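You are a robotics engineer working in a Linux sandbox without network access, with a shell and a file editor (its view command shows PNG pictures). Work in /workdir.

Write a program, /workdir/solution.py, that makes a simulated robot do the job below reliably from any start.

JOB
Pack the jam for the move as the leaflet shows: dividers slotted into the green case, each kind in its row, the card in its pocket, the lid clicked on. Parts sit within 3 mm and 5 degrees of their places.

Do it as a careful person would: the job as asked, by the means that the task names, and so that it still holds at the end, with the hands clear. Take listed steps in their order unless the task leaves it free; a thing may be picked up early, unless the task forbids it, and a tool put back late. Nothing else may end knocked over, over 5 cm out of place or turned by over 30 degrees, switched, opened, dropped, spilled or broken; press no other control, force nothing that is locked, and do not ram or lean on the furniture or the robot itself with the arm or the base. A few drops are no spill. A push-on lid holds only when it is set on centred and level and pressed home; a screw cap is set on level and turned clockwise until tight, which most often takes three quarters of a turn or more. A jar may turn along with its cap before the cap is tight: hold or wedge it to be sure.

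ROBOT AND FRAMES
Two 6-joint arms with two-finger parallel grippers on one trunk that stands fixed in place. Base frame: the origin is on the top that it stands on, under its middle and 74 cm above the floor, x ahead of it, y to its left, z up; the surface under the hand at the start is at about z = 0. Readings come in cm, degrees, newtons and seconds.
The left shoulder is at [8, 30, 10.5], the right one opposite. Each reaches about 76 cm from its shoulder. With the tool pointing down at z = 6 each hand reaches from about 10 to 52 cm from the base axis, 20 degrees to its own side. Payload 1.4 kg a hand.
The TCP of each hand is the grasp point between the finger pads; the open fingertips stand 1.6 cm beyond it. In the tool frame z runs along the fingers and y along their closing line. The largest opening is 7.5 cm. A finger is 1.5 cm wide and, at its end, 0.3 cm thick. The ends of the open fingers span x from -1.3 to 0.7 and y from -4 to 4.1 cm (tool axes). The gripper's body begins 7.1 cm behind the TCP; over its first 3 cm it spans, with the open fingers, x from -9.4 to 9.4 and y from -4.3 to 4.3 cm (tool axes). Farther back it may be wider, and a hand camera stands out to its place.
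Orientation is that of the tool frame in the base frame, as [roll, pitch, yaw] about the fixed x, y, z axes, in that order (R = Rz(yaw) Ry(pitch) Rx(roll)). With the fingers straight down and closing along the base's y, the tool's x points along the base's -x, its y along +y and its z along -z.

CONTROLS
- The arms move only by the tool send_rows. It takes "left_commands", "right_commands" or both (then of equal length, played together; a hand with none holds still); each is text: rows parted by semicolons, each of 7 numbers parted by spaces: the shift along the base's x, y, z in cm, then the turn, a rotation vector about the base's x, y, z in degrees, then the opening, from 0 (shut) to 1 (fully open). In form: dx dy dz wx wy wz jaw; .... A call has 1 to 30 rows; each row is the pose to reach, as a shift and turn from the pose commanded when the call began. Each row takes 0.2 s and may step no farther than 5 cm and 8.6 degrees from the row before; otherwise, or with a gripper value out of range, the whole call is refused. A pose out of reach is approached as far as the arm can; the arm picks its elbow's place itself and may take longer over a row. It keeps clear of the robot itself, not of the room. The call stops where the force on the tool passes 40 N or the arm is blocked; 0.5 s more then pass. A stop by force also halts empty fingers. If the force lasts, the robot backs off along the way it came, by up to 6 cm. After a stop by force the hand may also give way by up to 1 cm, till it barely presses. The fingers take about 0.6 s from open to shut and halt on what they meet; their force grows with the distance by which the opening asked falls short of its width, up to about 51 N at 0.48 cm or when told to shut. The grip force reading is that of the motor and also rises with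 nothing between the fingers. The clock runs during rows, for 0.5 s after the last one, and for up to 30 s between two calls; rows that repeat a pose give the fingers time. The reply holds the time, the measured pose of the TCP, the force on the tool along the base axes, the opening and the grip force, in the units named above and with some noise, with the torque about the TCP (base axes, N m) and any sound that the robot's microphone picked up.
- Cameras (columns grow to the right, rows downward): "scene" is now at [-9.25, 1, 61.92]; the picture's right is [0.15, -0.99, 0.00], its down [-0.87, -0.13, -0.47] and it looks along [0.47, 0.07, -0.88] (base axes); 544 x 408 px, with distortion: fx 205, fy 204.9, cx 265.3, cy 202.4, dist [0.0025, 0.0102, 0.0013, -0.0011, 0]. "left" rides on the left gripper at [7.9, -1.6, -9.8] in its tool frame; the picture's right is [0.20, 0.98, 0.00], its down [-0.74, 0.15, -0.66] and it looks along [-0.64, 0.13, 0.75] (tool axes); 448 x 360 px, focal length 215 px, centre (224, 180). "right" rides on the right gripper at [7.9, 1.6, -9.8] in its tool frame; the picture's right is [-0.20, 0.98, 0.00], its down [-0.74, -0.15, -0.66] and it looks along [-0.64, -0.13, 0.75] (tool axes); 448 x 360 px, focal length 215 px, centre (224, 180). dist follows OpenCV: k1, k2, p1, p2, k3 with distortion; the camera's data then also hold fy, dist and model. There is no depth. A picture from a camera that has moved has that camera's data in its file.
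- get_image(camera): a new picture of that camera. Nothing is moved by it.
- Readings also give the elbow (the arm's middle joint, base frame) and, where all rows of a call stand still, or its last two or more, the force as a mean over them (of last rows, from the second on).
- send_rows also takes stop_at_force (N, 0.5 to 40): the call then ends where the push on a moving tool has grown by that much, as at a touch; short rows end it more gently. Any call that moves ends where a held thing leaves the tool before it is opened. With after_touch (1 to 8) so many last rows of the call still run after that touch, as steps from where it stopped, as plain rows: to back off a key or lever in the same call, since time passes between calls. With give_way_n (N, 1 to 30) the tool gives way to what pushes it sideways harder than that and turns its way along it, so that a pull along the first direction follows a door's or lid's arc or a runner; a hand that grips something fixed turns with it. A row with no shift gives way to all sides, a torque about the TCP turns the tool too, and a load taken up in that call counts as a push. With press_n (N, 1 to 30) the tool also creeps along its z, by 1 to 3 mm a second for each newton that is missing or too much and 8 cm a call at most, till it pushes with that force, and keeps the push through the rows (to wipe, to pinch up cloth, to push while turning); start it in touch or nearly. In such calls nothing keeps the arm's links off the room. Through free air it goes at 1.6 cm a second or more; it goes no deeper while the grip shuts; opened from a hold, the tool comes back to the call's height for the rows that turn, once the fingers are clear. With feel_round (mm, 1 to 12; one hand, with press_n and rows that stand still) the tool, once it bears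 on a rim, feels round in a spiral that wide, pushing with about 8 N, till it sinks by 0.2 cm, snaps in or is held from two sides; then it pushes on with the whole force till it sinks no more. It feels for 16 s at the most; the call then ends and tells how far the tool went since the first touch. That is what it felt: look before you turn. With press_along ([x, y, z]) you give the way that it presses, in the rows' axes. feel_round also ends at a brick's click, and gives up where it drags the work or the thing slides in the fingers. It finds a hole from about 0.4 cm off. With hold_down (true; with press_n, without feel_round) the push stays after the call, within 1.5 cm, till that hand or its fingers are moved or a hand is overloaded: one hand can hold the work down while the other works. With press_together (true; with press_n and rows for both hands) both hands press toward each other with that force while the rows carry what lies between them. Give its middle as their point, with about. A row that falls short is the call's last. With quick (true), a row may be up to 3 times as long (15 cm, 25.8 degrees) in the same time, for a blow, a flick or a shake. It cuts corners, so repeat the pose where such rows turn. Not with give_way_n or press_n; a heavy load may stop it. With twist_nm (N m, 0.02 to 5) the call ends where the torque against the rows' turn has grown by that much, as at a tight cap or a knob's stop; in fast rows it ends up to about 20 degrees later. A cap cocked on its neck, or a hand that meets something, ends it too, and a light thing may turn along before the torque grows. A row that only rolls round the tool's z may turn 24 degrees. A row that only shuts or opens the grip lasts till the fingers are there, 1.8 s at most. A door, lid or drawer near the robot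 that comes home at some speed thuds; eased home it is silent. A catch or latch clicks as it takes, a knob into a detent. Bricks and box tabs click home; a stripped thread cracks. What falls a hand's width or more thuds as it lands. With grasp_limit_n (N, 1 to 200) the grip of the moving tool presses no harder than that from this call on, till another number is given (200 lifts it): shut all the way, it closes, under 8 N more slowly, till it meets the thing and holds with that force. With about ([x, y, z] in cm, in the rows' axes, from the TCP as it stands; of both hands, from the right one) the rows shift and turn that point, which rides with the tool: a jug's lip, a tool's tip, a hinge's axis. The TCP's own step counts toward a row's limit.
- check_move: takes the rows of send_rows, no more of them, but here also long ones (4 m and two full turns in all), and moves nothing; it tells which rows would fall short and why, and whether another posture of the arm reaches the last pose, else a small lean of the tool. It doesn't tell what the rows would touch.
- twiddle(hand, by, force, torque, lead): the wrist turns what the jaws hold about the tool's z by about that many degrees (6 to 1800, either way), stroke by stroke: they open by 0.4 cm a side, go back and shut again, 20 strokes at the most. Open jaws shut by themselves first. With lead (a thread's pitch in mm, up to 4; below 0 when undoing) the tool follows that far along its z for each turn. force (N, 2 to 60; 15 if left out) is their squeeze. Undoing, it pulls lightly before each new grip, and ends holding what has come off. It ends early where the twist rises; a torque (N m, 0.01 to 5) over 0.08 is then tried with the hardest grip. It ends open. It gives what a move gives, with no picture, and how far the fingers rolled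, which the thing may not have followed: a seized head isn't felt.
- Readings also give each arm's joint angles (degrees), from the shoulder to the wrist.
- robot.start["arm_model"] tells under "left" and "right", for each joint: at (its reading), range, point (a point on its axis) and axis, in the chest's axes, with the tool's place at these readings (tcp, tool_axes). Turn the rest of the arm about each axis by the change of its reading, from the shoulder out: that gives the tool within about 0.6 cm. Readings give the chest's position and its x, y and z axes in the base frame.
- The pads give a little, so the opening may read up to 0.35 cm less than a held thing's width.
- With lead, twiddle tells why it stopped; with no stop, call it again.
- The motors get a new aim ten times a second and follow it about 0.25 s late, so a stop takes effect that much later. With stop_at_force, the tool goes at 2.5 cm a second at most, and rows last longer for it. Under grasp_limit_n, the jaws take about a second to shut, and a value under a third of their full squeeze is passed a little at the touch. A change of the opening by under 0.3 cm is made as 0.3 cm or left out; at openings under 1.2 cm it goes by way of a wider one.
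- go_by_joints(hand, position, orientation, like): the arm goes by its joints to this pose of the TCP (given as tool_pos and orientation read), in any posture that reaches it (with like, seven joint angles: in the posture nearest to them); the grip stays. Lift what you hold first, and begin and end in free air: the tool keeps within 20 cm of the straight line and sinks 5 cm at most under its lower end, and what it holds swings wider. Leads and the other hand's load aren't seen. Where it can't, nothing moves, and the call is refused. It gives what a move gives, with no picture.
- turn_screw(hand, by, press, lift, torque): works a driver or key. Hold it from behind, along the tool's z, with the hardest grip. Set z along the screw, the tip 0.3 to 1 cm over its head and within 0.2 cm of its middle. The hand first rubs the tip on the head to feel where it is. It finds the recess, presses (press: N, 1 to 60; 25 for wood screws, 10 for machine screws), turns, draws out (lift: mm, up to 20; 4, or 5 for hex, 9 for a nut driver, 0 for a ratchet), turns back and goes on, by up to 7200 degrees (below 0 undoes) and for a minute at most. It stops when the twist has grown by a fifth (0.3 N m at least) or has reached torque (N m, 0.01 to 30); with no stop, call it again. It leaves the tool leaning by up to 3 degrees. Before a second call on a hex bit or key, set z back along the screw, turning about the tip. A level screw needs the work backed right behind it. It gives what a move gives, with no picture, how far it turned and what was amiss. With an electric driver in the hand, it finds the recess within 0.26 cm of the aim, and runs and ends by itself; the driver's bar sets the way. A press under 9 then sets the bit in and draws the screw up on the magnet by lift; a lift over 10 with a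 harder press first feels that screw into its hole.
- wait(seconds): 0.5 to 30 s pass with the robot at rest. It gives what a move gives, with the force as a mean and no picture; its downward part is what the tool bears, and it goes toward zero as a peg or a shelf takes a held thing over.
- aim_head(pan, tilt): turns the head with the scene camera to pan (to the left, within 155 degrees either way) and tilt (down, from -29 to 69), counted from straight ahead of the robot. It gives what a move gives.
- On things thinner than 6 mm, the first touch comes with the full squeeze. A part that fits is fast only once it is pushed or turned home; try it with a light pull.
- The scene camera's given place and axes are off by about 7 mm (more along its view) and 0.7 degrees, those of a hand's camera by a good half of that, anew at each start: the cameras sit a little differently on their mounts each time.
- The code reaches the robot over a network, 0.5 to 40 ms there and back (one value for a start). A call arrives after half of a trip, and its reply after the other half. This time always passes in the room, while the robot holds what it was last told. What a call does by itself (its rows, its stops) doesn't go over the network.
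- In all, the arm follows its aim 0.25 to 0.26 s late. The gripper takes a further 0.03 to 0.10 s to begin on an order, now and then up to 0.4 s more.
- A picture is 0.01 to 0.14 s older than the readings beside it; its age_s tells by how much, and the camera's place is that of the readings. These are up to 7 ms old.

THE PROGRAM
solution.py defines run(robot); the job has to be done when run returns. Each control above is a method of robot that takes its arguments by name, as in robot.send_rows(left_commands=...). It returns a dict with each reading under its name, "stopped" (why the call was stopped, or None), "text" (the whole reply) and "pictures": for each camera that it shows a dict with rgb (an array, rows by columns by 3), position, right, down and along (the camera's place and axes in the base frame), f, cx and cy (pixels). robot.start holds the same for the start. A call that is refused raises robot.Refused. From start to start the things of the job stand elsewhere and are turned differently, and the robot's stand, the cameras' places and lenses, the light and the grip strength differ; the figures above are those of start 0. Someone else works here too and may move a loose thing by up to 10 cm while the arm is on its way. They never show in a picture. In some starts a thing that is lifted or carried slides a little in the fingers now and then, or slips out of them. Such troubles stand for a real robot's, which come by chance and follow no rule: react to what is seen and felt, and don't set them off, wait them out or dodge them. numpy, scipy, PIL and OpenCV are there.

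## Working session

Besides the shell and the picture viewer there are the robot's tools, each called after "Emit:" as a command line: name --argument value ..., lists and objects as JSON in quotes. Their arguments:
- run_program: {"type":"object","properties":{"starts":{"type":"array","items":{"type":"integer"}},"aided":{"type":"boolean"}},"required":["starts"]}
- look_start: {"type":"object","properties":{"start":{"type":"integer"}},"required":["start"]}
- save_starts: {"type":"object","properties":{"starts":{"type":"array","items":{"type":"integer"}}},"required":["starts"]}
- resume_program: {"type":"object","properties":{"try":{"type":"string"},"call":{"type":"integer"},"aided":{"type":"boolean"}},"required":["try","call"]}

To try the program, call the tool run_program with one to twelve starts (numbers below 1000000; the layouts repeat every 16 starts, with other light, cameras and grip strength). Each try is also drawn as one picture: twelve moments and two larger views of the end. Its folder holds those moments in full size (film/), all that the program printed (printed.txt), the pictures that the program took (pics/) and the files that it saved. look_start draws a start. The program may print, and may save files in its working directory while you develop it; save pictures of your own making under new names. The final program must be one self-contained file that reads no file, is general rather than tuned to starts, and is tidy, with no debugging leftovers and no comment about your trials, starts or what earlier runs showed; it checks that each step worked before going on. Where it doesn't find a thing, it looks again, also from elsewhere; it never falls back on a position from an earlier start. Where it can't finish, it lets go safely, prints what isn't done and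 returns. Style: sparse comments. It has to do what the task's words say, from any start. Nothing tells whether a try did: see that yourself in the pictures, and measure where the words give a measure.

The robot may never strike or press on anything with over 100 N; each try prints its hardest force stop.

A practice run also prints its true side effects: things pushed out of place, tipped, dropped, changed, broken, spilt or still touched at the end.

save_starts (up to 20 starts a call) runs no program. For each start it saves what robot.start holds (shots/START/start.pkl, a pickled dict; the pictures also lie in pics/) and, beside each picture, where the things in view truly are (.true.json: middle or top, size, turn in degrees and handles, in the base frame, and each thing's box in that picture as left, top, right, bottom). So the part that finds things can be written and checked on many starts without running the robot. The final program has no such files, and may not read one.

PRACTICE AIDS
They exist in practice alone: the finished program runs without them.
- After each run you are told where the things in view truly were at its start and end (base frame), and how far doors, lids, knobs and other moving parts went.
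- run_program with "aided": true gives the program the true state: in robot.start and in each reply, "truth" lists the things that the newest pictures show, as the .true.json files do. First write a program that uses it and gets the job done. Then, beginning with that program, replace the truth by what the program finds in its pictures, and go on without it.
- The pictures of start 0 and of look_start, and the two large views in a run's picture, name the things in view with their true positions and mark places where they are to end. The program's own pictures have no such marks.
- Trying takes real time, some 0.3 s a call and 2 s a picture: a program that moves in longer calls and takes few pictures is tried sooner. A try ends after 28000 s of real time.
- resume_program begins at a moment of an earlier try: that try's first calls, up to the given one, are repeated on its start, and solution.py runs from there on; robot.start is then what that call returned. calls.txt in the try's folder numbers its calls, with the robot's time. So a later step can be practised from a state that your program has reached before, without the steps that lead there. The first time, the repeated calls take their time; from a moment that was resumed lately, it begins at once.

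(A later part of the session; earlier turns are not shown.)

Emit:
run_program --starts '[6]' --aided true

```text
start 6: the program ran to its end; ended at 101 s after 84 calls; force stops 1, the hardest at 40 N; side effects: none; picture: runs/003_start6/film.png
truly, at the start (base frame, cm): jam case middle [21.6, 2.7, 2.6], turned -1.0 degrees; white divider middle [31.2, -12.9, 3.0], turned 158.0 degrees; blue divider middle [28.9, -18.4, 3.0], turned 158.0 degrees; white divider middle [30.0, -15.6, 3.0], turned 158.0 degrees; blue divider middle [27.7, -21.2, 3.0], turned 158.0 degrees; fragile card middle [26.6, -24.0, 4.2], turned 158.0 degrees; cherry jam jar middle [53.7, 48.6, 3.4], turned 113.0 degrees; cherry jam jar middle [30.9, 23.9, 3.4], turned 53.0 degrees; cherry jam jar middle [37.6, -2.5, 3.4], turned 7.0 degrees; peach jam jar middle [16.1, 47.3, 3.4], turned 14.0 degrees; peach jam jar middle [35.8, 11.4, 3.4], turned -11.0 degrees; peach jam jar middle [24.5, 47.5, 3.4], turned -55.0 degrees; fig jam jar middle [45.8, 14.1, 3.4], turned -169.0 degrees; fig jam jar middle [16.1, 23.0, 3.4], turned -130.0 degrees; fig jam jar middle [42.3, 34.7, 3.4], turned 3.0 degrees; clear lid middle [39.6, -44.9, 2.8], turned 150.0 degrees
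truly, at the end (base frame, cm): jam case middle [21.6, 2.7, 2.6], turned -1.0 degrees; white divider middle [31.2, -12.9, 3.0], turned 158.0 degrees; blue divider middle [28.9, -18.4, 3.0], turned 158.0 degrees; white divider middle [30.0, -15.7, 3.0], turned 158.0 degrees; blue divider middle [27.7, -21.4, 3.0], turned 158.0 degrees; fragile card middle [26.0, -24.0, 4.2], turned 158.0 degrees; cherry jam jar middle [53.7, 48.6, 3.4], turned 113.0 degrees; cherry jam jar middle [30.9, 23.9, 3.4], turned 53.0 degrees; cherry jam jar middle [37.6, -2.5, 3.4], turned 7.0 degrees; peach jam jar middle [16.1, 47.3, 3.4], turned 14.0 degrees; peach jam jar middle [35.8, 11.4, 3.4], turned -11.0 degrees; peach jam jar middle [24.5, 47.5, 3.4], turned -55.0 degrees; fig jam jar middle [45.8, 14.1, 3.4], turned -169.0 degrees; fig jam jar middle [16.1, 23.0, 3.4], turned -130.0 degrees; fig jam jar middle [42.3, 34.7, 3.4], turned 3.0 degrees; clear lid middle [41.8, -45.8, 2.8], turned 150.0 degrees
06] [170.2, 39.3, 161.2] None [-2.1, -2.1, -1.8] [] 69.3
right [42, 8, 25] [180.  20. 180.] -> [54.97, -6.66, 18.09] [170.1, 39.3, 161.2] None [-0.7, -0.3, -1.1] [] 70.6
right [42, 8, 25] [180.  20. 180.] -> [54.97, -6.65, 18.1] [170.1, 39.3, 161.2] None [-0.1, -0.4, -0.9] [] 72.0
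right [42, -8, 25] [180.  20. 180.] -> [54.88, -22.62, 17.85] [170.7, 38.9, 161.2] None [1.1, -0.4, -0.3] [] 74.1
right [42, -8, 25] [180.  20. 180.] -> [54.88, -22.63, 17.84] [170.7, 38.9, 161.2] None [1.6, 0.1, 0.7] [] 75.4
right [42, -8, 25] [180.  20. 180.] -> [54.87, -22.63, 17.84] [170.7, 38.9, 161.2] None [1.7, 0.5, 0.4] [] 76.7
right [42, -8, 18] [180.  20. 180.] -> [54.93, -22.58, 11.05] [170.4, 39.3, 161.1] None [0.4, -0.5, -0.8] [] 78.2
right [42, -8, 18] [180.  20. 180.] -> [54.93, -22.58, 11.05] [170.4, 39.3, 161.1] None [0.2, -0.2, 0.7] [] 79.5
right [42, -8, 18] [180.  20. 180.] -> [54.92, -22.59, 11.04] [170.4, 39.3, 161.1] None [0.2, 0.1, -0.4] [] 80.8
right [42, 8, 18] [180.  20. 180.] -> [54.83, -6.74, 11.02] [170.2, 39.2, 161.3] None [-1.7, -0.4, -0.7] [] 83.0
right [42, 8, 18] [180.  20. 180.] -> [54.84, -6.73, 11.03] [170.2, 39.3, 161.3] None [-0.8, -0.4, 0.3] [] 84.3
right [42, 8, 18] [180.  20. 180.] -> [54.84, -6.73, 11.03] [170.2, 39.3, 161.3] None [-0.3, -0.4, -0.8] [] 85.6
right [30, -25, 25] [180.   0. 180.] -> [42.8, -39.41, 17.92] [177.2, 20.1, 164.2] None [-0.9, 0.6, -1.5] [] 88.9
right [30, -25, 25] [180.   0. 180.] -> [42.8, -39.41, 17.92] [177.2, 20.1, 164.2] None [0.5, -0.4, 0.7] [] 90.2
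left [25, 45, 25] [ 180.    0. -150.] -> [34.16, 37.64, 16.98] [180.0, 3.1, -165.6] None [-0.1, -0.2, 0.1] [] 91.6
right [30, -25, 25] [180.   0. 180.] -> [42.8, -39.44, 17.93] [177.2, 20.2, 164.5] None [0.0, 0.6, -0.1] [] 93.1
left [25, 45, 25] [ 180.    0. -150.] -> [34.15, 37.66, 16.97] [180.0, 3.1, -165.6] None [0.1, -0.9, -0.7] [] 94.6
right [30, -25, 25] [180.   0. 180.] -> [42.8, -39.45, 17.93] [177.2, 20.2, 164.5] None [-0.6, 0.0, -0.7] [] 96.2
left [25, 45, 25] [ 180.    0. -150.] -> [34.15, 37.62, 16.97] [180.0, 3.0, -165.6] None [0.4, -0.2, 0.3] [] 97.7
right [30, -25, 25] [180.   0. 180.] -> [42.8, -39.46, 17.94] [177.2, 20.2, 164.5] None [-1.1, 0.1, -0.1] [] 99.6
left [25, 45, 25] [ 180.    0. -150.] -> [34.14, 37.64, 16.97] [180.0, 3.0, -165.6] None [0.1, 0.3, -0.1] [] 101.2
right hand would fall short: row 2 (row 2: the arm can't take that pose from this posture; short by 24.7 cm and 0.0 degrees; no clear posture reaches the last pose from here)
```

```bash
cd /workdir; ls runs/003_start6 runs/003_start6/pics | head -80; cut -c1-400 runs/003_start6/printed.txt | head -90; head -20 runs/003_start6/calls.txt | cut -c1-250
```

```text
runs/003_start6:
calls.txt
film
film.png
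log.pkl
pics
printed.txt
solution.py

runs/003_start6/pics:
000_left.json
000_left.png
000_right.json
000_right.png
000_scene.json
000_scene.png
002_scene.json
002_scene.png
005_right.json
005_right.png
010_right.json
010_right.png
015_right.json
015_right.png
020_right.json
020_right.png
025_right.json
025_right.png
030_right.json
030_right.png
035_right.json
035_right.png
040_right.json
040_right.png
045_right.json
045_right.png
050_right.json
050_right.png
055_right.json
055_right.png
060_right.json
060_right.png
065_right.json
065_right.png
069_right.json
069_right.png
074_right.json
074_right.png
079_right.json
079_right.png
084_right.json
084_right.png
086_left.json
086_left.png
088_right.json
088_right.png
091_left.json
091_left.png
093_right.json
093_right.png
095_left.json
095_left.png
097_right.json
097_right.png
100_left.json
100_left.png
/workdir/runs/003_start6 3.13.15 (main, Aug  5 2026, 12:25:43) [GCC 15.3.0] 2
['Refused', 'start']
[{'name': 'jam case', 'centre': [21.6, 2.7, 2.6], 'size': [19.2, 20.4, 5.2], 'yaw': -1.0, 'tilt': 0, 'foot_top_z': [0.0, 5.2]}, {'name': 'white divider', 'centre': [31.2, -12.9, 3.0], 'size': [17.2, 0.3, 4.4], 'yaw': 158.0, 'tilt': 0, 'foot_top_z': [0.8, 5.2]}, {'name': 'blue divider', 'centre': [28.9, -18.4, 3.0], 'size': [17.2, 0.3, 4.4], 'yaw': 158.0, 'tilt': 0, 'foot_top_z': [0.8, 5.2]}, {'nam
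left [25, 45, 25] [ 180.    0. -150.] -> [34.14, 37.6, 17.07] [-179.9, 2.8, -165.7] None [1.5, 0.1, 0.7] [] 1.6
clock: 1.6
left_tool_pos: [34.14, 37.6, 17.07]
left_orientation: [-179.9, 2.8, -165.7]
left_force: [1.5, 0.1, 0.7]
left_ft_torque: [0.0, -0.06, -0.01]
left_width: 7.5
left_gripper_force: 0.1
left_joint angles: [-15.0, 12.3, 0.0, 80.0, 84.8, 89.9, -0.7]
left_elbow: [13.4, 32.0, 36.3]
left hand out of reach, approached as far as the arm can: row 5 (row 5: joint 4 at its end (1 is at the shoulder); short by 1.9 cm and 2.0 degrees)
right_tool_pos: [39.7, -29.61, 12.24]
right_orientation: [179.7, -1.4, -179.9]
right_force: [-0.6, -0.7, 0.2]
right_ft_torque: [-0.04, 0.05, 0.0]
right_width: 7.5
right_gripper_force: 0.1
right_joint angles: [0.5, 25.9, 0.0, 73.6, 81.9, 89.7, 0.3]
right_elbow: [19.5, -29.88, 34.31]
left joints allow a turn about the tool's z of: [120.0, -120.0]
chest position: [-0.01, -0.0, 10.5]
chest axes: [[1.0, 0.0, 0.0], [0.0, 1.0, 0.0], [0.0, 0.0, 1.0]]
head pan, tilt: [0.3, 57.2]
dict_keys(['stopped', 'text', 'clock', 'left_tool_pos', 'left_orientation', 'left_force', 'left_ft_torque', 'left_width', 'left_gripper_force', 'left_joint angles', 'left_elbow', 'left hand out of reach, approached as far as the arm can', 'right_tool_pos', 'right_orientation', 'right_force', 'right_ft_torque', 'right_width', 'right_gripper_force', 'right_joint angles', 'right_elbow', "left joints 
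taken
dict_keys(['stopped', 'text', 'taken', 'truth', 'pictures'])
right [22, -5, 22] [-180.  -20. -150.] -> [35.8, -24.22, 14.14] [-179.5, -5.2, -173.3] None [1.1, 0.9, 0.0] [] 2.7
right [22, -5, 22] [-180.  -20. -150.] -> [35.8, -24.22, 14.13] [-179.5, -5.2, -173.3] None [0.2, 1.0, 0.4] [] 4.0
right [22, -5, 22] [-180.  -20. -150.] -> [35.8, -24.22, 14.13] [-179.5, -5.2, -173.3] None [0.7, 0.1, -0.4] [] 5.3
right [22, 2, 16] [180. -25. 180.] -> [35.78, -17.36, 8.53] [-177.2, -9.3, 156.4] None [0.0, 0.0, -0.4] [] 7.2
right [22, 2, 14] [180. -25. 180.] -> [35.67, -17.27, 6.36] [-177.3, -9.7, 156.2] None [-0.3, 0.2, -0.6] [] 8.6
right [22, 2, 16] [180. -25. 180.] -> [35.6, -17.24, 7.88] [-177.0, -10.1, 156.2] None [0.4, -0.9, -0.3] [] 9.9
right [20, -8, 16] [-180.  -10.  -90.] -> [33.76, -27.1, 8.25] [176.5, 3.7, -113.4] None [0.3, 0.4, 0.1] [] 13.4
right [20, -8, 12] [-180.  -10.  -90.] -> [33.74, -27.15, 4.56] [176.9, 4.0, -113.3] None [-0.1, 0.4, 2.0] [] 14.7
right [20, -8, 16] [-180.  -10.  -90.] -> [33.64, -27.2, 8.14] [176.4, 3.7, -113.3] None [0.7, 0.4, -0.6] [] 16.1
right [21, -6, 16] [-180.  -35.  -90.] -> [34.73, -25.15, 8.29] [-173.2, -18.7, -114.5] None [-0.5, -0.2, -0.6] [] 17.8
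right [21, -6, 10] [-180.  -35.  -90.] -> [34.61, -25.56, 6.66] [-171.8, -19.9, -113.8] None [2.4, 6.7, 25.7] [] 19.3
right [21, -6, 16] [-180.  -35.  -90.] -> [34.69, -25.16, 8.4] [-172.6, -19.3, -114.1] None [-1.6, 0.9, 0.0] [] 20.8
right [25, 0, 16] [180. -20. 180.] -> [38.65, -19.01, 8.15] [-179.0, -5.4, 156.9] None [-0.2, -0.1, 0.1] [] 24.3
right [25, 0, 9] [180. -20. 180.] -> [38.55, -19.19, 1.6] [-179.4, -5.0, 156.6] None [0.5, -0.8, 3.1] [] 25.9
right [25, 0, 16] [180. -20. 180.] -> [38.58, -19.31, 7.92] [-179.1, -5.5, 156.5] None [-0.2, 0.3, -1.3] [] 27.4
right [21, 8, 16] [-180.  -25.  -90.] -> [34.68, -11.15, 7.95] [-177.6, -10.1, -114.2] None [0.4, 0.1, 0.0] [] 30.9
right [21, 8, 9] [-180.  -25.  -90.] -> [34.97, -10.98, 2.31] [-177.4, -9.1, -114.0] stopped in row 5 (right hand): the force on the tool passed its limit at 40 N (the readings are from after the stop); the commanded pose is now the measured one [0.9, 0.9, -0.4] [] 32.3
right [21, 8, 16] [-180.  -25.  -90.] -> [34.97, -11.09, 8.98] [-177.7, -9.7, -114.0] None [0.6, 0.0, -1.0] [] 33.8
right [27, -25, 16] [-180.  -10. -112.] -> [41.01, -44.09, 9.38] [177.1, 4.1, -136.1] None [-1.5, 0.3, 0.0] [] 37.1
right [27, -25, 14] [-180.  -10. -112.] -> [40.95, -44.03, 7.63] [177.0, 4.0, -136.0] None [0.1, 0.1, 1.4] [] 38.4
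right [27, -25, 16] [-180.  -10. -112.] -> [40.96, -44.12, 9.26] [176.9, 4.0, -136.0] None [-0.3, -0.3, -0.3] [] 39.8
right [29, -18, 16] [180. -25. 158.] -> [42.31, -39.03, 9.38] [178.5, -6.2, 158.7] None [-0.2, -0.3, -1.0] [] 42.3
right [29, -18, 14] [180. -25. 158.] -> [42.29, -39.03, 7.4] [178.6, -6.6, 158.6] None [1.7, 0.3, 0.9] [] 43.6
right [29, -18, 16] [180. -25. 158.] -> [42.24, -39.1, 9.17] [178.6, -6.6, 158.5] None [-2.6, 1.1, -0.2] [] 44.9
right [32, -10, 16] [180.   0.  70.] -> [45.2, -30.94, 9.24] [178.8, 18.0, 70.5] None [-1.0, 0.4, -0.3] [] 48.5
right [32, -10, 12] [180.   0.  70.] -> [45.38, -30.95, 5.39] [178.7, 17.9, 70.4] None [1.0, -0.7, 1.1] [] 49.8
right [32, -10, 16] [180.   0.  70.] -> [45.27, -31.0, 8.71] [179.3, 18.1, 70.6] None [-2.1, 0.6, 0.3] [] 51.1
right [33, -42, 16] [-180.  -10.  150.] -> [45.96, -56.53, 8.75] [-180.0, 10.2, 135.0] None [-1.4, 1.2, -0.4] [] 53.6
right [33, -42, 14] [-180.  -10.  150.] -> [45.94, -56.54, 6.75] [-179.9, 9.9, 135.0] None [2.5, -1.7, 0.0] [] 54.9
right [33, -42, 16] [-180.  -10.  150.] -> [45.97, -56.63, 9.12] [179.9, 10.8, 134.9] None [-2.1, 1.4, -1.2] [] 56.3
right [27, -38, 16] [-180.   10.  150.] -> [39.96, -52.57, 8.92] [174.4, 29.2, 133.3] None [0.7, -0.6, -0.1] [] 57.8
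right [27, -38, 6] [-180.   10.  150.] -> [43.0, -53.8, 3.9] [169.0, 38.1, 131.2] None [-5.5, 1.4, 14.2] [] 59.5
right [27, -38, 16] [-180.   10.  150.] -> [39.99, -52.4, 8.7] [173.7, 29.3, 132.8] None [-0.3, -0.5, -0.4] [] 61.2
right [35, -2, 25] [180.  20. 180.] -> [47.78, -16.69, 17.95] [170.4, 39.2, 161.1] None [0.8, -0.2, 0.1] [] 64.7
right [35, -2, 25] [180.  20. 180.] -> [47.78, -16.69, 17.95] [170.4, 39.2, 161.1] None [-0.2, 0.3, -0.2] [] 66.0
right [35, -2, 25] [180.  20. 180.] -> [47.78, -16.69, 17.95] [170.4, 39.2, 161.1] None [0.2, 0.2, -0.2] [] 67.4
right [42, 8, 25] [180.  20. 180.] -> [54.97, -6.65, 18.06] [170.2, 39.3, 161.2] None [-2.1, -2.1, -1.8] [] 69.3
right [42, 8, 25] [180.  20. 180.] -> [54.97, -6.66, 18.09] [170.1, 39.3, 161.2] None [-0.7, -0.3, -1.1] [] 70.6
right [42, 8, 25] [180.  20. 180.] -> [54.97, -6.65, 18.1] [170.1, 39.3, 161.2] None [-0.1, -0.4, -0.9] [] 72.0
right [42, -8, 25] [180.  20. 180.] -> [54.88, -22.62, 17.85] [170.7, 38.9, 161.2] None [1.1, -0.4, -0.3] [] 74.1
right [42, -8, 25] [180.  20. 180.] -> [54.88, -22.63, 17.84] [170.7, 38.9, 161.2] None [1.6, 0.1, 0.7] [] 75.4
right [42, -8, 25] [180.  20. 180.] -> [54.87, -22.63, 17.84] [170.7, 38.9, 161.2] None [1.7, 0.5, 0.4] [] 76.7
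right [42, -8, 18] [180.  20. 180.] -> [54.93, -22.58, 11.05] [170.4, 39.3, 161.1] None [0.4, -0.5, -0.8] [] 78.2
right [42, -8, 18] [180.  20. 180.] -> [54.93, -22.58, 11.05] [170.4, 39.3, 161.1] None [0.2, -0.2, 0.7] [] 79.5
right [42, -8, 18] [180.  20. 180.] -> [54.92, -22.59, 11.04] [170.4, 39.3, 161.1] None [0.2, 0.1, -0.4] [] 80.8
right [42, 8, 18] [180.  20. 180.] -> [54.83, -6.74, 11.02] [170.2, 39.2, 161.3] None [-1.7, -0.4, -0.7] [] 83.0
right [42, 8, 18] [180.  20. 180.] -> [54.84, -6.73, 11.03] [170.2, 39.3, 161.3] None [-0.8, -0.4, 0.3] [] 84.3
right [42, 8, 18] [180.  20. 180.] -> [54.84, -6.73, 11.03] [170.2, 39.3, 161.3] None [-0.3, -0.4, -0.8] [] 85.6
right [30, -25, 25] [180.   0. 180.] -> [42.8, -39.41, 17.92] [177.2, 20.1, 164.2] None [-0.9, 0.6, -1.5] [] 88.9
right [30, -25, 25] [180.   0. 180.] -> [42.8, -39.41, 17.92] [177.2, 20.1, 164.2] None [0.5, -0.4, 0.7] [] 90.2
left [25, 45, 25] [ 180.    0. -150.] -> [34.16, 37.64, 16.98] [180.0, 3.1, -165.6] None [-0.1, -0.2, 0.1] [] 91.6
right [30, -25, 25] [180.   0. 180.] -> [42.8, -39.44, 17.93] [177.2, 20.2, 164.5] None [0.0, 0.6, -0.1] [] 93.1
left [25, 45, 25] [ 180.    0. -150.] -> [34.15, 37.66, 16.97] [180.0, 3.1, -165.6] None [0.1, -0.9, -0.7] [] 94.6
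right [30, -25, 25] [180.   0. 180.] -> [42.8, -39.45, 17.93] [177.2, 20.2, 164.5] None [-0.6, 0.0, -0.7] [] 96.2
left [25, 45, 25] [ 180.    0. -150.] -> [34.15, 37.62, 16.97] [180.0, 3.0, -165.6] None [0.4, -0.2, 0.3] [] 97.7
right [30, -25, 25] [180.   0. 180.] -> [42.8, -39.46, 17.94] [177.2, 20.2, 164.5] None [-1.1, 0.1, -0.1] [] 99.6
left [25, 45, 25] [ 180.    0. -150.] -> [34.14, 37.64, 16.97] [180.0, 3.0, -165.6] None [0.1, 0.3, -0.1] [] 101.2
right hand would fall short: row 2 (row 2: the arm can't take that pose from this posture; short by 24.7 cm and 0.0 degrees; no clear posture reaches the last pose from here)
1 1.6 s send_rows
2 1.6 s get_image
3 2.7 s send_rows
4 4.0 s send_rows
5 4.0 s get_image
6 5.3 s send_rows
7 7.2 s send_rows
8 8.6 s send_rows
9 8.6 s get_image
10 9.9 s send_rows
11 13.4 s send_rows
12 14.7 s send_rows
13 14.7 s get_image
14 16.1 s send_rows
15 17.8 s send_rows
16 19.3 s send_rows
17 19.3 s get_image
18 20.8 s send_rows
19 24.3 s send_rows
20 25.9 s send_rows
```

View /workdir/runs/003_start6/film.png

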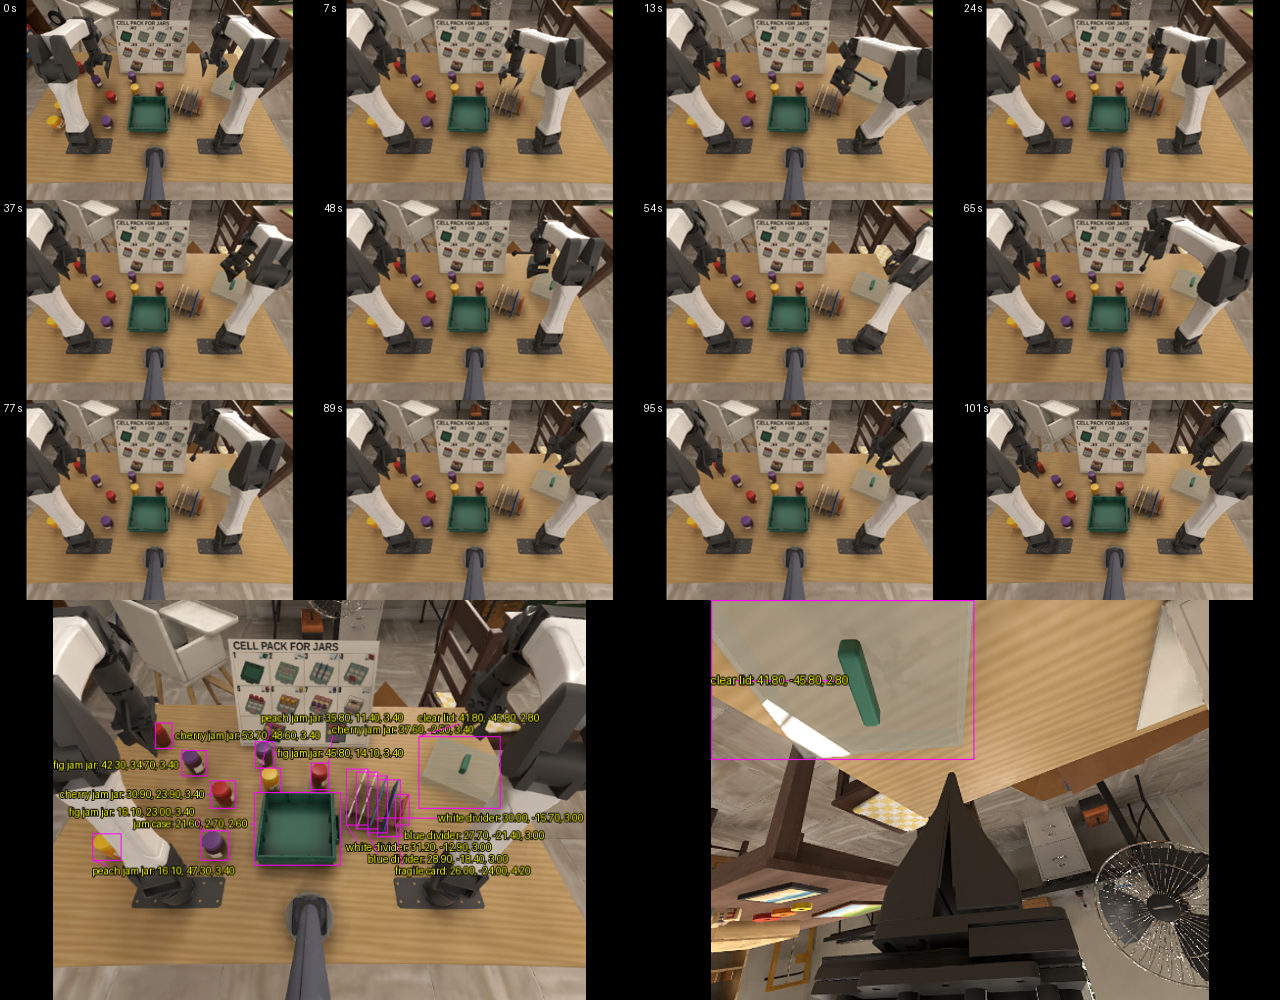

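```bash
cd /workdir; mkdir -p src; cat > src/kin.py <<'E'
import numpy as np
import cv2
from scipy.spatial.transform import Rotation as Rot

DOWN = np.diag([-1.0, 1.0, -1.0])


def rotvec(w):
    """Rotation matrix of a rotation vector in radians."""
    return cv2.Rodrigues(np.asarray(w, float))[0]


def logrot(R):
    return Rot.from_matrix(R).as_rotvec()


def rotz(deg):
    return rotvec([0, 0, np.radians(deg)])


def pose(R=None, p=(0, 0, 0)):
    T = np.eye(4)
    if R is not None:
        T[:3, :3] = R
    T[:3, 3] = p
    return T


def inv(T):
    return pose(T[:3, :3].T, -T[:3, :3].T @ T[:3, 3])


def apply(T, P):
    return np.asarray(P, float) @ T[:3, :3].T + T[:3, 3]


class Chain:
    """Forward and inverse kinematics of one arm; angles in degrees."""
    USED = [0, 1, 3, 4, 5, 6]

    def __init__(self, model, chest):
        self.q0 = np.array(model['at'])[self.USED]
        self.lo, self.hi = np.array(model['range'])[self.USED].T
        self.point = np.array(model['point'])[self.USED] + chest
        axis = np.array(model['axis'])[self.USED]
        self.axis = axis / np.linalg.norm(axis, axis=1)[:, None]
        R = Rot.from_matrix(np.array(model['tool_axes']).T).as_matrix()
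        self.T0 = pose(R, np.array(model['tcp']) + chest)

    def frames(self, q):
        R, t = np.eye(3), np.zeros(3)
        points, axes = np.empty((6, 3)), np.empty((6, 3))
        for i, a in enumerate(np.radians(q - self.q0)):
            points[i], axes[i] = R @ self.point[i] + t, R @ self.axis[i]
            R = R @ rotvec(self.axis[i] * a)
            t = points[i] - R @ self.point[i]
        return pose(R, t) @ self.T0, points, axes

    def fk(self, q):
        return self.frames(q)[0]

    def ik(self, T, q):
        q = np.array(q, float)
        for _ in range(60):
            F, points, axes = self.frames(q)
            e = np.r_[T[:3, 3] - F[:3, 3], 20 * logrot(T[:3, :3] @ F[:3, :3].T)]
            if np.abs(e).max() < 2e-3:
                return q
            J = np.vstack([np.cross(axes, F[:3, 3] - points).T, 20 * axes.T])
            dq = np.degrees(np.linalg.solve(J.T @ J + 0.3 * np.eye(6), J.T @ e))
            q += dq * min(1, 25 / np.abs(dq).max())
        return None
E
cat > t3.py <<'E'
import sys; sys.path.insert(0,'src')
from kin import *
import pickle
s=pickle.load(open('shots/6/start.pkl','rb'))
c=Chain(s['arm_model']['left'],np.array([0,0,10.5]))
T=c.fk(np.array([-15.0, 12.3, 80.0, 84.8, 89.9, -0.7]))
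print(T[:3,3],Rot.from_matrix(T[:3,:3]).as_euler('xyz',degrees=True),'[34.14, 37.6, 17.07] [-179.9, 2.8, -165.7]')
print(c.T0, Rot.from_euler('xyz',s['left_orientation'],degrees=True).as_matrix())
for z in (2,5,8,11,14,16,18,20,24):
    out=[]
    for r in (8,10,12,15,20,25,30,35,40,45,50,52,55):
        q=c.ik(pose(DOWN,[6+r,30,z]),c.q0)
        out.append('%d:'%r+('--' if q is None else '%.0f,%.0f,%.0f'%tuple(q[1:4])))
    print(z,' '.join(out))
E
python3 t3.py
```

```text
[34.1681283  37.57623192 17.08586424] [-179.93033866    2.90105532 -165.70551458] [34.14, 37.6, 17.07] [-179.9, 2.8, -165.7]
[[-9.99929110e-01  3.70831094e-04 -1.19011835e-02  3.97400000e+01]
 [ 4.29142590e-04  9.99987915e-01 -4.89745875e-03  2.96700000e+01]
 [ 1.18992236e-02 -4.90221888e-03 -9.99917185e-01  1.04600000e+01]
 [ 0.00000000e+00  0.00000000e+00  0.00000000e+00  1.00000000e+00]] [[-9.99925370e-01 -6.39677745e-05 -1.22168334e-02]
 [ 1.22447083e-16  9.99986292e-01 -5.23596383e-03]
 [ 1.22170008e-02 -5.23557307e-03 -9.99911663e-01]]
2 8:-32,151,60 10:-26,149,57 12:-20,145,55 15:-12,140,52 20:-1,130,51 25:10,119,52 30:20,106,55 35:30,90,59 40:42,72,67 45:57,44,79 50:-- 52:-- 55:--
5 8:-34,145,68 10:-28,143,65 12:-23,140,63 15:-15,135,60 20:-3,125,58 25:7,114,59 30:18,101,61 35:29,86,66 40:41,66,73 45:59,33,88 50:-- 52:-- 55:--
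8 8:-34,139,76 10:-29,136,73 12:-24,134,70 15:-17,129,68 20:-5,120,65 25:6,109,65 30:16,96,68 35:28,80,72 40:41,60,80 45:-- 50:-- 52:-- 55:--
11 8:-34,132,82 10:-29,129,79 12:-24,127,77 15:-17,123,75 20:-6,114,72 25:5,103,72 30:16,90,74 35:28,74,79 40:42,51,87 45:-- 50:-- 52:-- 55:--
14 8:-33,124,88 10:-28,122,86 12:-24,120,84 15:-17,116,81 20:-6,107,79 25:5,96,79 30:16,83,81 35:28,66,86 40:46,37,97 45:-- 50:-- 52:-- 55:--
16 8:-32,119,92 10:-27,117,90 12:-23,115,88 15:-16,111,86 20:-6,102,84 25:5,91,84 30:17,78,86 35:30,59,91 40:-- 45:-- 50:-- 52:-- 55:--
18 8:-30,114,96 10:-26,112,94 12:-22,109,92 15:-16,105,90 20:-5,97,88 25:6,86,88 30:18,72,91 35:32,51,97 40:-- 45:-- 50:-- 52:-- 55:--
20 8:-29,108,100 10:-25,106,98 12:-20,104,97 15:-14,100,95 20:-4,91,93 25:7,80,93 30:19,65,96 35:35,40,104 40:-- 45:-- 50:-- 52:-- 55:--
24 8:-24,96,109 10:-21,94,107 12:-17,92,105 15:-11,87,104 20:-1,78,102 25:11,65,104 30:25,46,109 35:-- 40:-- 45:-- 50:-- 52:-- 55:--
```

```bash
cd /workdir; cat > src/ex0.py <<'E'
import pickle
def down(yaw, pitch=0, roll=0):
    return Rot.from_euler('xyz', [roll,pitch,yaw], degrees=True).as_matrix() @ DOWN
class XArm:
    def __init__(self, robot, h):
        self.robot=robot; self.h=h; s=robot.start
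        self.chain=Chain(s['arm_model'][h], np.array([0,0,10.5]))
        self.q=self.chain.q0.copy(); self.cmd=self.chain.fk(self.q); self.jaw=1.0; self.r=s
    def meas(self):
        return pose(Rot.from_euler('xyz',self.r[self.h+'_orientation'],degrees=True).as_matrix(), self.r[self.h+'_tool_pos'])
    def send(self, Ts, jaw=None, **kw):
        if jaw is not None: self.jaw=jaw
        for i in range(0,len(Ts),30):
            rows=[np.r_[T[:3,3]-self.cmd[:3,3], np.degrees(logrot(T[:3,:3]@self.cmd[:3,:3].T)), self.jaw] for T in Ts[i:i+30]]
            r=self.r=self.robot.send_rows(**{self.h+'_commands':'; '.join(' '.join('%.3f'%x for x in r) for r in rows)},**kw)
            self.cmd=Ts[i:i+30][-1]
            for k in r:
                if 'reach' in k or 'sound' in k or 'heard' in k: print('  !!',k,r[k])
            if r['stopped']:
                print('  !!',r['stopped']); self.cmd=self.meas(); break
        self.q=self.chain.ik(self.cmd,self.q)
        return r
    def goto(self,p,R,jaw=None,lin=False,v=3.5,**kw):
        T=pose(R,p); q=self.chain.ik(T,self.q)
        if q is None or (q<self.chain.lo+2).any() or (q>self.chain.hi-2).any():
            print('unreachable',p,q); return None
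        if lin:
            d=T[:3,3]-self.cmd[:3,3]; w=logrot(R@self.cmd[:3,:3].T)
            n=int(max(np.linalg.norm(d)/v,np.degrees(np.linalg.norm(w))/7))+1
            Ts=[pose(rotvec(w*t)@self.cmd[:3,:3],self.cmd[:3,3]+d*t) for t in np.arange(1,n+1)/n]
        else:
            n=1
            while True:
                Ts=[self.chain.fk(self.q+(q-self.q)*t) for t in np.arange(n+1)/n]
                if all(np.linalg.norm(a[:3,3]-b[:3,3])<v and np.linalg.norm(logrot(a[:3,:3]@b[:3,:3].T))<0.13 for a,b in zip(Ts,Ts[1:])): break
                n+=1
            Ts=Ts[1:]
        r=self.send(Ts+[T],jaw,**kw)
        M=self.meas()
        print(self.h,np.round(p,1),'err',(M[:3,3]-p).round(2),np.degrees(logrot(M[:3,:3]@R.T)).round(1),'dq',(np.array(r[self.h+'_joint angles'])[Chain.USED]-q).round(1),r[self.h+'_force'],r[self.h+'_width'],r['clock'])
        return r
E
cat > src/ex1.py <<'E'
def run(robot):
    L,R=XArm(robot,'left'),XArm(robot,'right'); log=[]
    def shot(a):
        r=robot.get_image(camera=a.h); log.append((a.h,r['pictures'][a.h],a.r,r.get('truth')))
    L.goto([6,58,15],down(90))
    for p,Rm in [([20,0,13],down(30,15)),([22,2,10],down(0,25)),([21,0,9],down(90,15)),([21,-7,10],down(90,30)),([25,2,8],down(0,10)),([21,7,8],down(90,10)),([21,-9,9],down(90,0)),([23,-7,9],down(0,25)),
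                ([27,-25,13],down(68,10)),([29,-18,12],down(-22,25)),([32,-11,11],down(-75,0)),([32,-11,14],down(0,0)),([33,-42,14],down(-30,0)),([28,-38,7],down(-30,-10)),([28,-38,16],down(-30,-10)),
                ([36,-2,20],down(0,-25)),([44,5,22],down(0,-30)),([44,-8,22],down(0,-30)),([46,-8,16],down(0,-25)),([46,5,16],down(0,-25)),([46,-8,11],down(0,-15)),([40,-20,16],down(0,-15))]:
        if R.goto(p,Rm): shot(R)
    for j in (1,0.6,0.3,0):
        R.goto([30,-30,14],down(0),j); shot(R)
        L.goto([30,30,14],down(0),j); shot(L)
    for p,Rm in [([28,22,10],down(20,0)),([28,-8,11],down(-112,0)),([28,-10,9],down(-112,-10))]:
        if L.goto(p,Rm,1): shot(L)
    pickle.dump(log,open('log.pkl','wb'))
E
cat src/kin.py src/ex0.py src/ex1.py > solution.py
cat > mont.py <<'E'
import sys,cv2,numpy as np,glob
def mont(ims,out,cols=3,s=1.0,flip=False,labels=None):
    o=[]
    for i,im in enumerate(ims):
        if flip: im=im[::-1,::-1]
        im=cv2.resize(np.ascontiguousarray(im),None,fx=s,fy=s,interpolation=cv2.INTER_CUBIC)
        cv2.putText(im,str(labels[i] if labels else i),(4,18),0,0.6,(0,255,255),2); o.append(im)
    H=max(x.shape[0] for x in o);W=max(x.shape[1] for x in o)
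    o=[np.pad(x,((0,H-x.shape[0]),(0,W-x.shape[1]),(0,0))) for x in o]
    while len(o)%cols: o.append(o[0]*0)
    cv2.imwrite(out,np.vstack([np.hstack(o[i:i+cols]) for i in range(0,len(o),cols)]))
E
```

```text
(no output)
```

Emit:
run_program --starts '[6]' --aided true

```text
start 6: the program ran to its end; ended at 57 s after 49 calls; force stops 0; side effects: none; picture: runs/004_start6/film.png
truly, at the start (base frame, cm): jam case middle [21.6, 2.7, 2.6], turned -1.0 degrees; white divider middle [31.2, -12.9, 3.0], turned 158.0 degrees; blue divider middle [28.9, -18.4, 3.0], turned 158.0 degrees; white divider middle [30.0, -15.6, 3.0], turned 158.0 degrees; blue divider middle [27.7, -21.2, 3.0], turned 158.0 degrees; fragile card middle [26.6, -24.0, 4.2], turned 158.0 degrees; cherry jam jar middle [53.7, 48.6, 3.4], turned 113.0 degrees; cherry jam jar middle [30.9, 23.9, 3.4], turned 53.0 degrees; cherry jam jar middle [37.6, -2.5, 3.4], turned 7.0 degrees; peach jam jar middle [16.1, 47.3, 3.4], turned 14.0 degrees; peach jam jar middle [35.8, 11.4, 3.4], turned -11.0 degrees; peach jam jar middle [24.5, 47.5, 3.4], turned -55.0 degrees; fig jam jar middle [45.8, 14.1, 3.4], turned -169.0 degrees; fig jam jar middle [16.1, 23.0, 3.4], turned -130.0 degrees; fig jam jar middle [42.3, 34.7, 3.4], turned 3.0 degrees; clear lid middle [39.6, -44.9, 2.8], turned 150.0 degrees
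truly, at the end (base frame, cm): jam case middle [21.6, 2.7, 2.6], turned -1.0 degrees; white divider middle [31.2, -12.9, 3.0], turned 158.0 degrees; blue divider middle [28.9, -18.4, 3.0], turned 158.0 degrees; white divider middle [30.0, -15.6, 3.0], turned 158.0 degrees; blue divider middle [27.7, -21.2, 3.0], turned 158.0 degrees; fragile card middle [26.6, -24.0, 4.2], turned 158.0 degrees; cherry jam jar middle [53.7, 48.6, 3.4], turned 113.0 degrees; cherry jam jar middle [37.6, -2.5, 3.4], turned 7.0 degrees; peach jam jar middle [16.1, 47.3, 3.4], turned 14.0 degrees; peach jam jar middle [35.8, 11.4, 3.4], turned -11.0 degrees; peach jam jar middle [24.5, 47.5, 3.4], turned -55.0 degrees; fig jam jar middle [16.1, 23.0, 3.4], turned -130.0 degrees; fig jam jar middle [42.3, 34.7, 3.4], turned 3.0 degrees; clear lid middle [39.6, -44.9, 2.8], turned 150.0 degrees; slotted block middle [28.9, -18.4, 1.1], turned -112.0 degrees; jam leaflet middle [61.9, 2.0, 13.3], turned -90.0 degrees
1 -0.3  0.4  0.   0.1 -0.1] [-0.2, 0.1, -0.2] 7.5 21.1
right [ 32 -11  14] err [ 0.14 -0.05  0.07] [ 0.3 -0.4 -0.5] dq [-0.2 -0.3  0.2 -0.3  0.   0.3] [1.0, -0.1, -0.2] 7.5 24.1
right [ 33 -42  14] err [ 0.12  0.09 -0.05] [0.  0.2 0. ] dq [ 0.3  0.3 -0.3  0.2  0.1  0.3] [-0.4, -0.5, -1.3] 7.5 26.8
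right [ 28 -38   7] err [ 0.16 -0.13  0.14] [0.4 0.3 0.1] dq [-0.3  0.8 -1.   0.6 -0.3 -0.4] [1.2, -0.7, 0.8] 7.5 28.3
right [ 28 -38  16] err [-0.05 -0.02 -0.21] [0.3 0.4 0.1] dq [-0.2  0.3  0.2 -0.  -0.2 -0.3] [0.7, 0.2, -0.7] 7.5 29.7
right [36 -2 20] err [-0.03 -0.37  0.17] [ 0.1 -0.  -0.2] dq [-0.4 -0.8  0.8 -0.1 -0.1 -0.3] [1.0, 0.7, 0.5] 7.5 33.3
unreachable [44, 5, 22] None
right [44 -8 22] err [-0.03 -0.28  0.17] [-0.1  0.1 -0.2] dq [-0.3 -0.2 -0.1  0.4 -0.  -0. ] [-1.2, -0.9, -0.7] 7.5 34.7
right [46 -8 16] err [-0.14 -0.04  0.33] [ 0.2 -0.5 -0.1] dq [ 0.1 -0.8  0.6 -0.2  0.2  0.3] [0.6, 0.9, 1.0] 7.5 35.8
unreachable [46, 5, 16] None
right [46 -8 11] err [-0.16 -0.07  0.27] [ 0.1 -0.4 -0.1] dq [ 0.1 -1.   1.  -0.4  0.1  0.2] [-1.0, -0.9, -0.6] 7.5 37.0
right [ 40 -20  16] err [-0.12  0.06 -0.14] [-0.1  0.1 -0.1] dq [ 0.2 -0.1  0.4 -0.2  0.2  0.3] [1.0, 0.0, 0.7] 7.5 38.7
right [ 30 -30  14] err [ 0.26  0.03 -0.07] [-0.2 -0.1 -0. ] dq [ 0.1  0.4 -0.3 -0.3  0.2  0.2] [-0.6, 0.6, -0.1] 7.5 40.5
left [30 30 14] err [-0.02 -0.02 -0.27] [-0.3  0.2  0.8] dq [-0.3  0.1  0.6 -0.5 -0.3  0.5] [0.8, 0.2, 0.0] 7.5 43.8
right [ 30 -30  14] err [ 0.1   0.01 -0.14] [-0.2  0.  -0. ] dq [ 0.2  0.3  0.1 -0.3  0.2  0.2] [0.4, -0.2, 0.3] 4.51 44.9
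left [30 30 14] err [ 0.01 -0.03 -0.25] [-0.  -0.   0.4] dq [-0.  -0.   0.6 -0.6 -0.   0.3] [0.5, -0.3, 1.3] 4.51 46.1
right [ 30 -30  14] err [ 0.07  0.02 -0.13] [-0.2  0.1  0. ] dq [ 0.2  0.3  0.1 -0.2  0.2  0.2] [0.3, -0.3, -0.6] 2.3 47.2
left [30 30 14] err [-0.01 -0.02 -0.26] [-0.   0.1  0.2] dq [-0.  -0.   0.6 -0.5 -0.   0.1] [-0.1, 0.4, 0.4] 2.3 48.3
right [ 30 -30  14] err [ 0.06  0.02 -0.13] [-0.2  0.1  0. ] dq [ 0.2  0.3  0.1 -0.2  0.2  0.2] [0.1, 0.2, 0.0] 0.0 49.9
left [30 30 14] err [-0.01  0.   -0.26] [-0.   0.1  0.2] dq [-0.1 -0.   0.6 -0.5 -0.   0.2] [-0.1, 0.4, 1.2] 0.0 51.0
left [28 22 10] err [ 0.07  0.12 -0.05] [ 0.   0.2 -0. ] dq [-0.4  0.2 -0.1  0.  -0.  -0.4] [1.1, 0.1, 0.1] 7.5 52.3
unreachable [28, -8, 11] [ 64.18728339  52.70706365  31.2770034   96.01546467  90.00521841
 -47.80817607]
left [ 28 -10   9] err [ 0.12 -0.01  0.1 ] [-0.3 -0.1  0.3] dq [-0.2 -0.3  0.2 -0.4 -0.   0.2] [0.5, 0.5, -0.4] 7.5 56.7
```

```bash
cd /workdir; head -14 runs/004_start6/printed.txt; python3 -c "
from mont import *; import pickle
log=pickle.load(open('runs/004_start6/log.pkl','rb'))
ims=[l[1]['rgb'][:,:,::-1] for l in log]; print(len(ims))
mont(ims[:6],'v/a.png',3,1.4,True)
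mont(ims[6:15],'v/b.png',3,1.3,True,list(range(6,15)))
"
```

```text
left [ 6 58 15] err [ 0.02  0.21 -0.02] [ 0.3  0.1 -0.4] dq [ 0.1  0.2 -0.3 -0.2  0.1 -0.2] [0.1, 0.7, 0.4] 7.5 4.0
unreachable [20, 0, 13] [58.00589032 34.79581864 62.26578177 96.2406724  83.01956637 27.19082805]
unreachable [22, 2, 10] [49.82057912 39.50365989 65.56528551 91.66859956 71.16261344 47.02354643]
unreachable [21, 0, 9] [ 68.73578481  37.15465396  67.60510993  89.254365    95.38609918
 -20.60090706]
unreachable [21, -7, 10] [ 66.87066858  33.87289483  78.28847931  95.79761214 101.32735024
 -20.2994562 ]
right [25  2  8] err [ 0.18 -0.15  0.24] [ 0.1 -0.6  0.2] dq [-0.2 -0.4  0.   0.1  0.4 -0.3] [-0.9, -1.4, 0.8] 7.5 6.9
unreachable [21, 7, 8] [ 71.25828903  53.07259682  40.29737253  96.10235462  93.19837856
 -18.47613855]
right [21 -9  9] err [ 0.07  0.05 -0.06] [-0.1  0.1 -0.6] dq [-0.1  0.4 -0.3  0.1  0.   0.4] [-0.4, -0.1, -0.5] 7.5 10.3
right [23 -7  9] err [ 0.03  0.   -0.01] [ 0.2 -0.3  0.6] dq [ 0.1 -0.  -0.1 -0.1  0.2 -0.4] [-1.7, 0.0, -0.1] 7.5 13.6
right [ 27 -25  13] err [-0.06  0.05  0.05] [-0.1  0.3 -0. ] dq [ 0.1  0.3 -0.2  0.3 -0.   0.2] [0.8, 0.4, 0.0] 7.5 16.4
unreachable [29, -18, 12] [13.32714809 21.5895259  88.82858096 90.40425175 75.85543786 32.71465446]
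24
```

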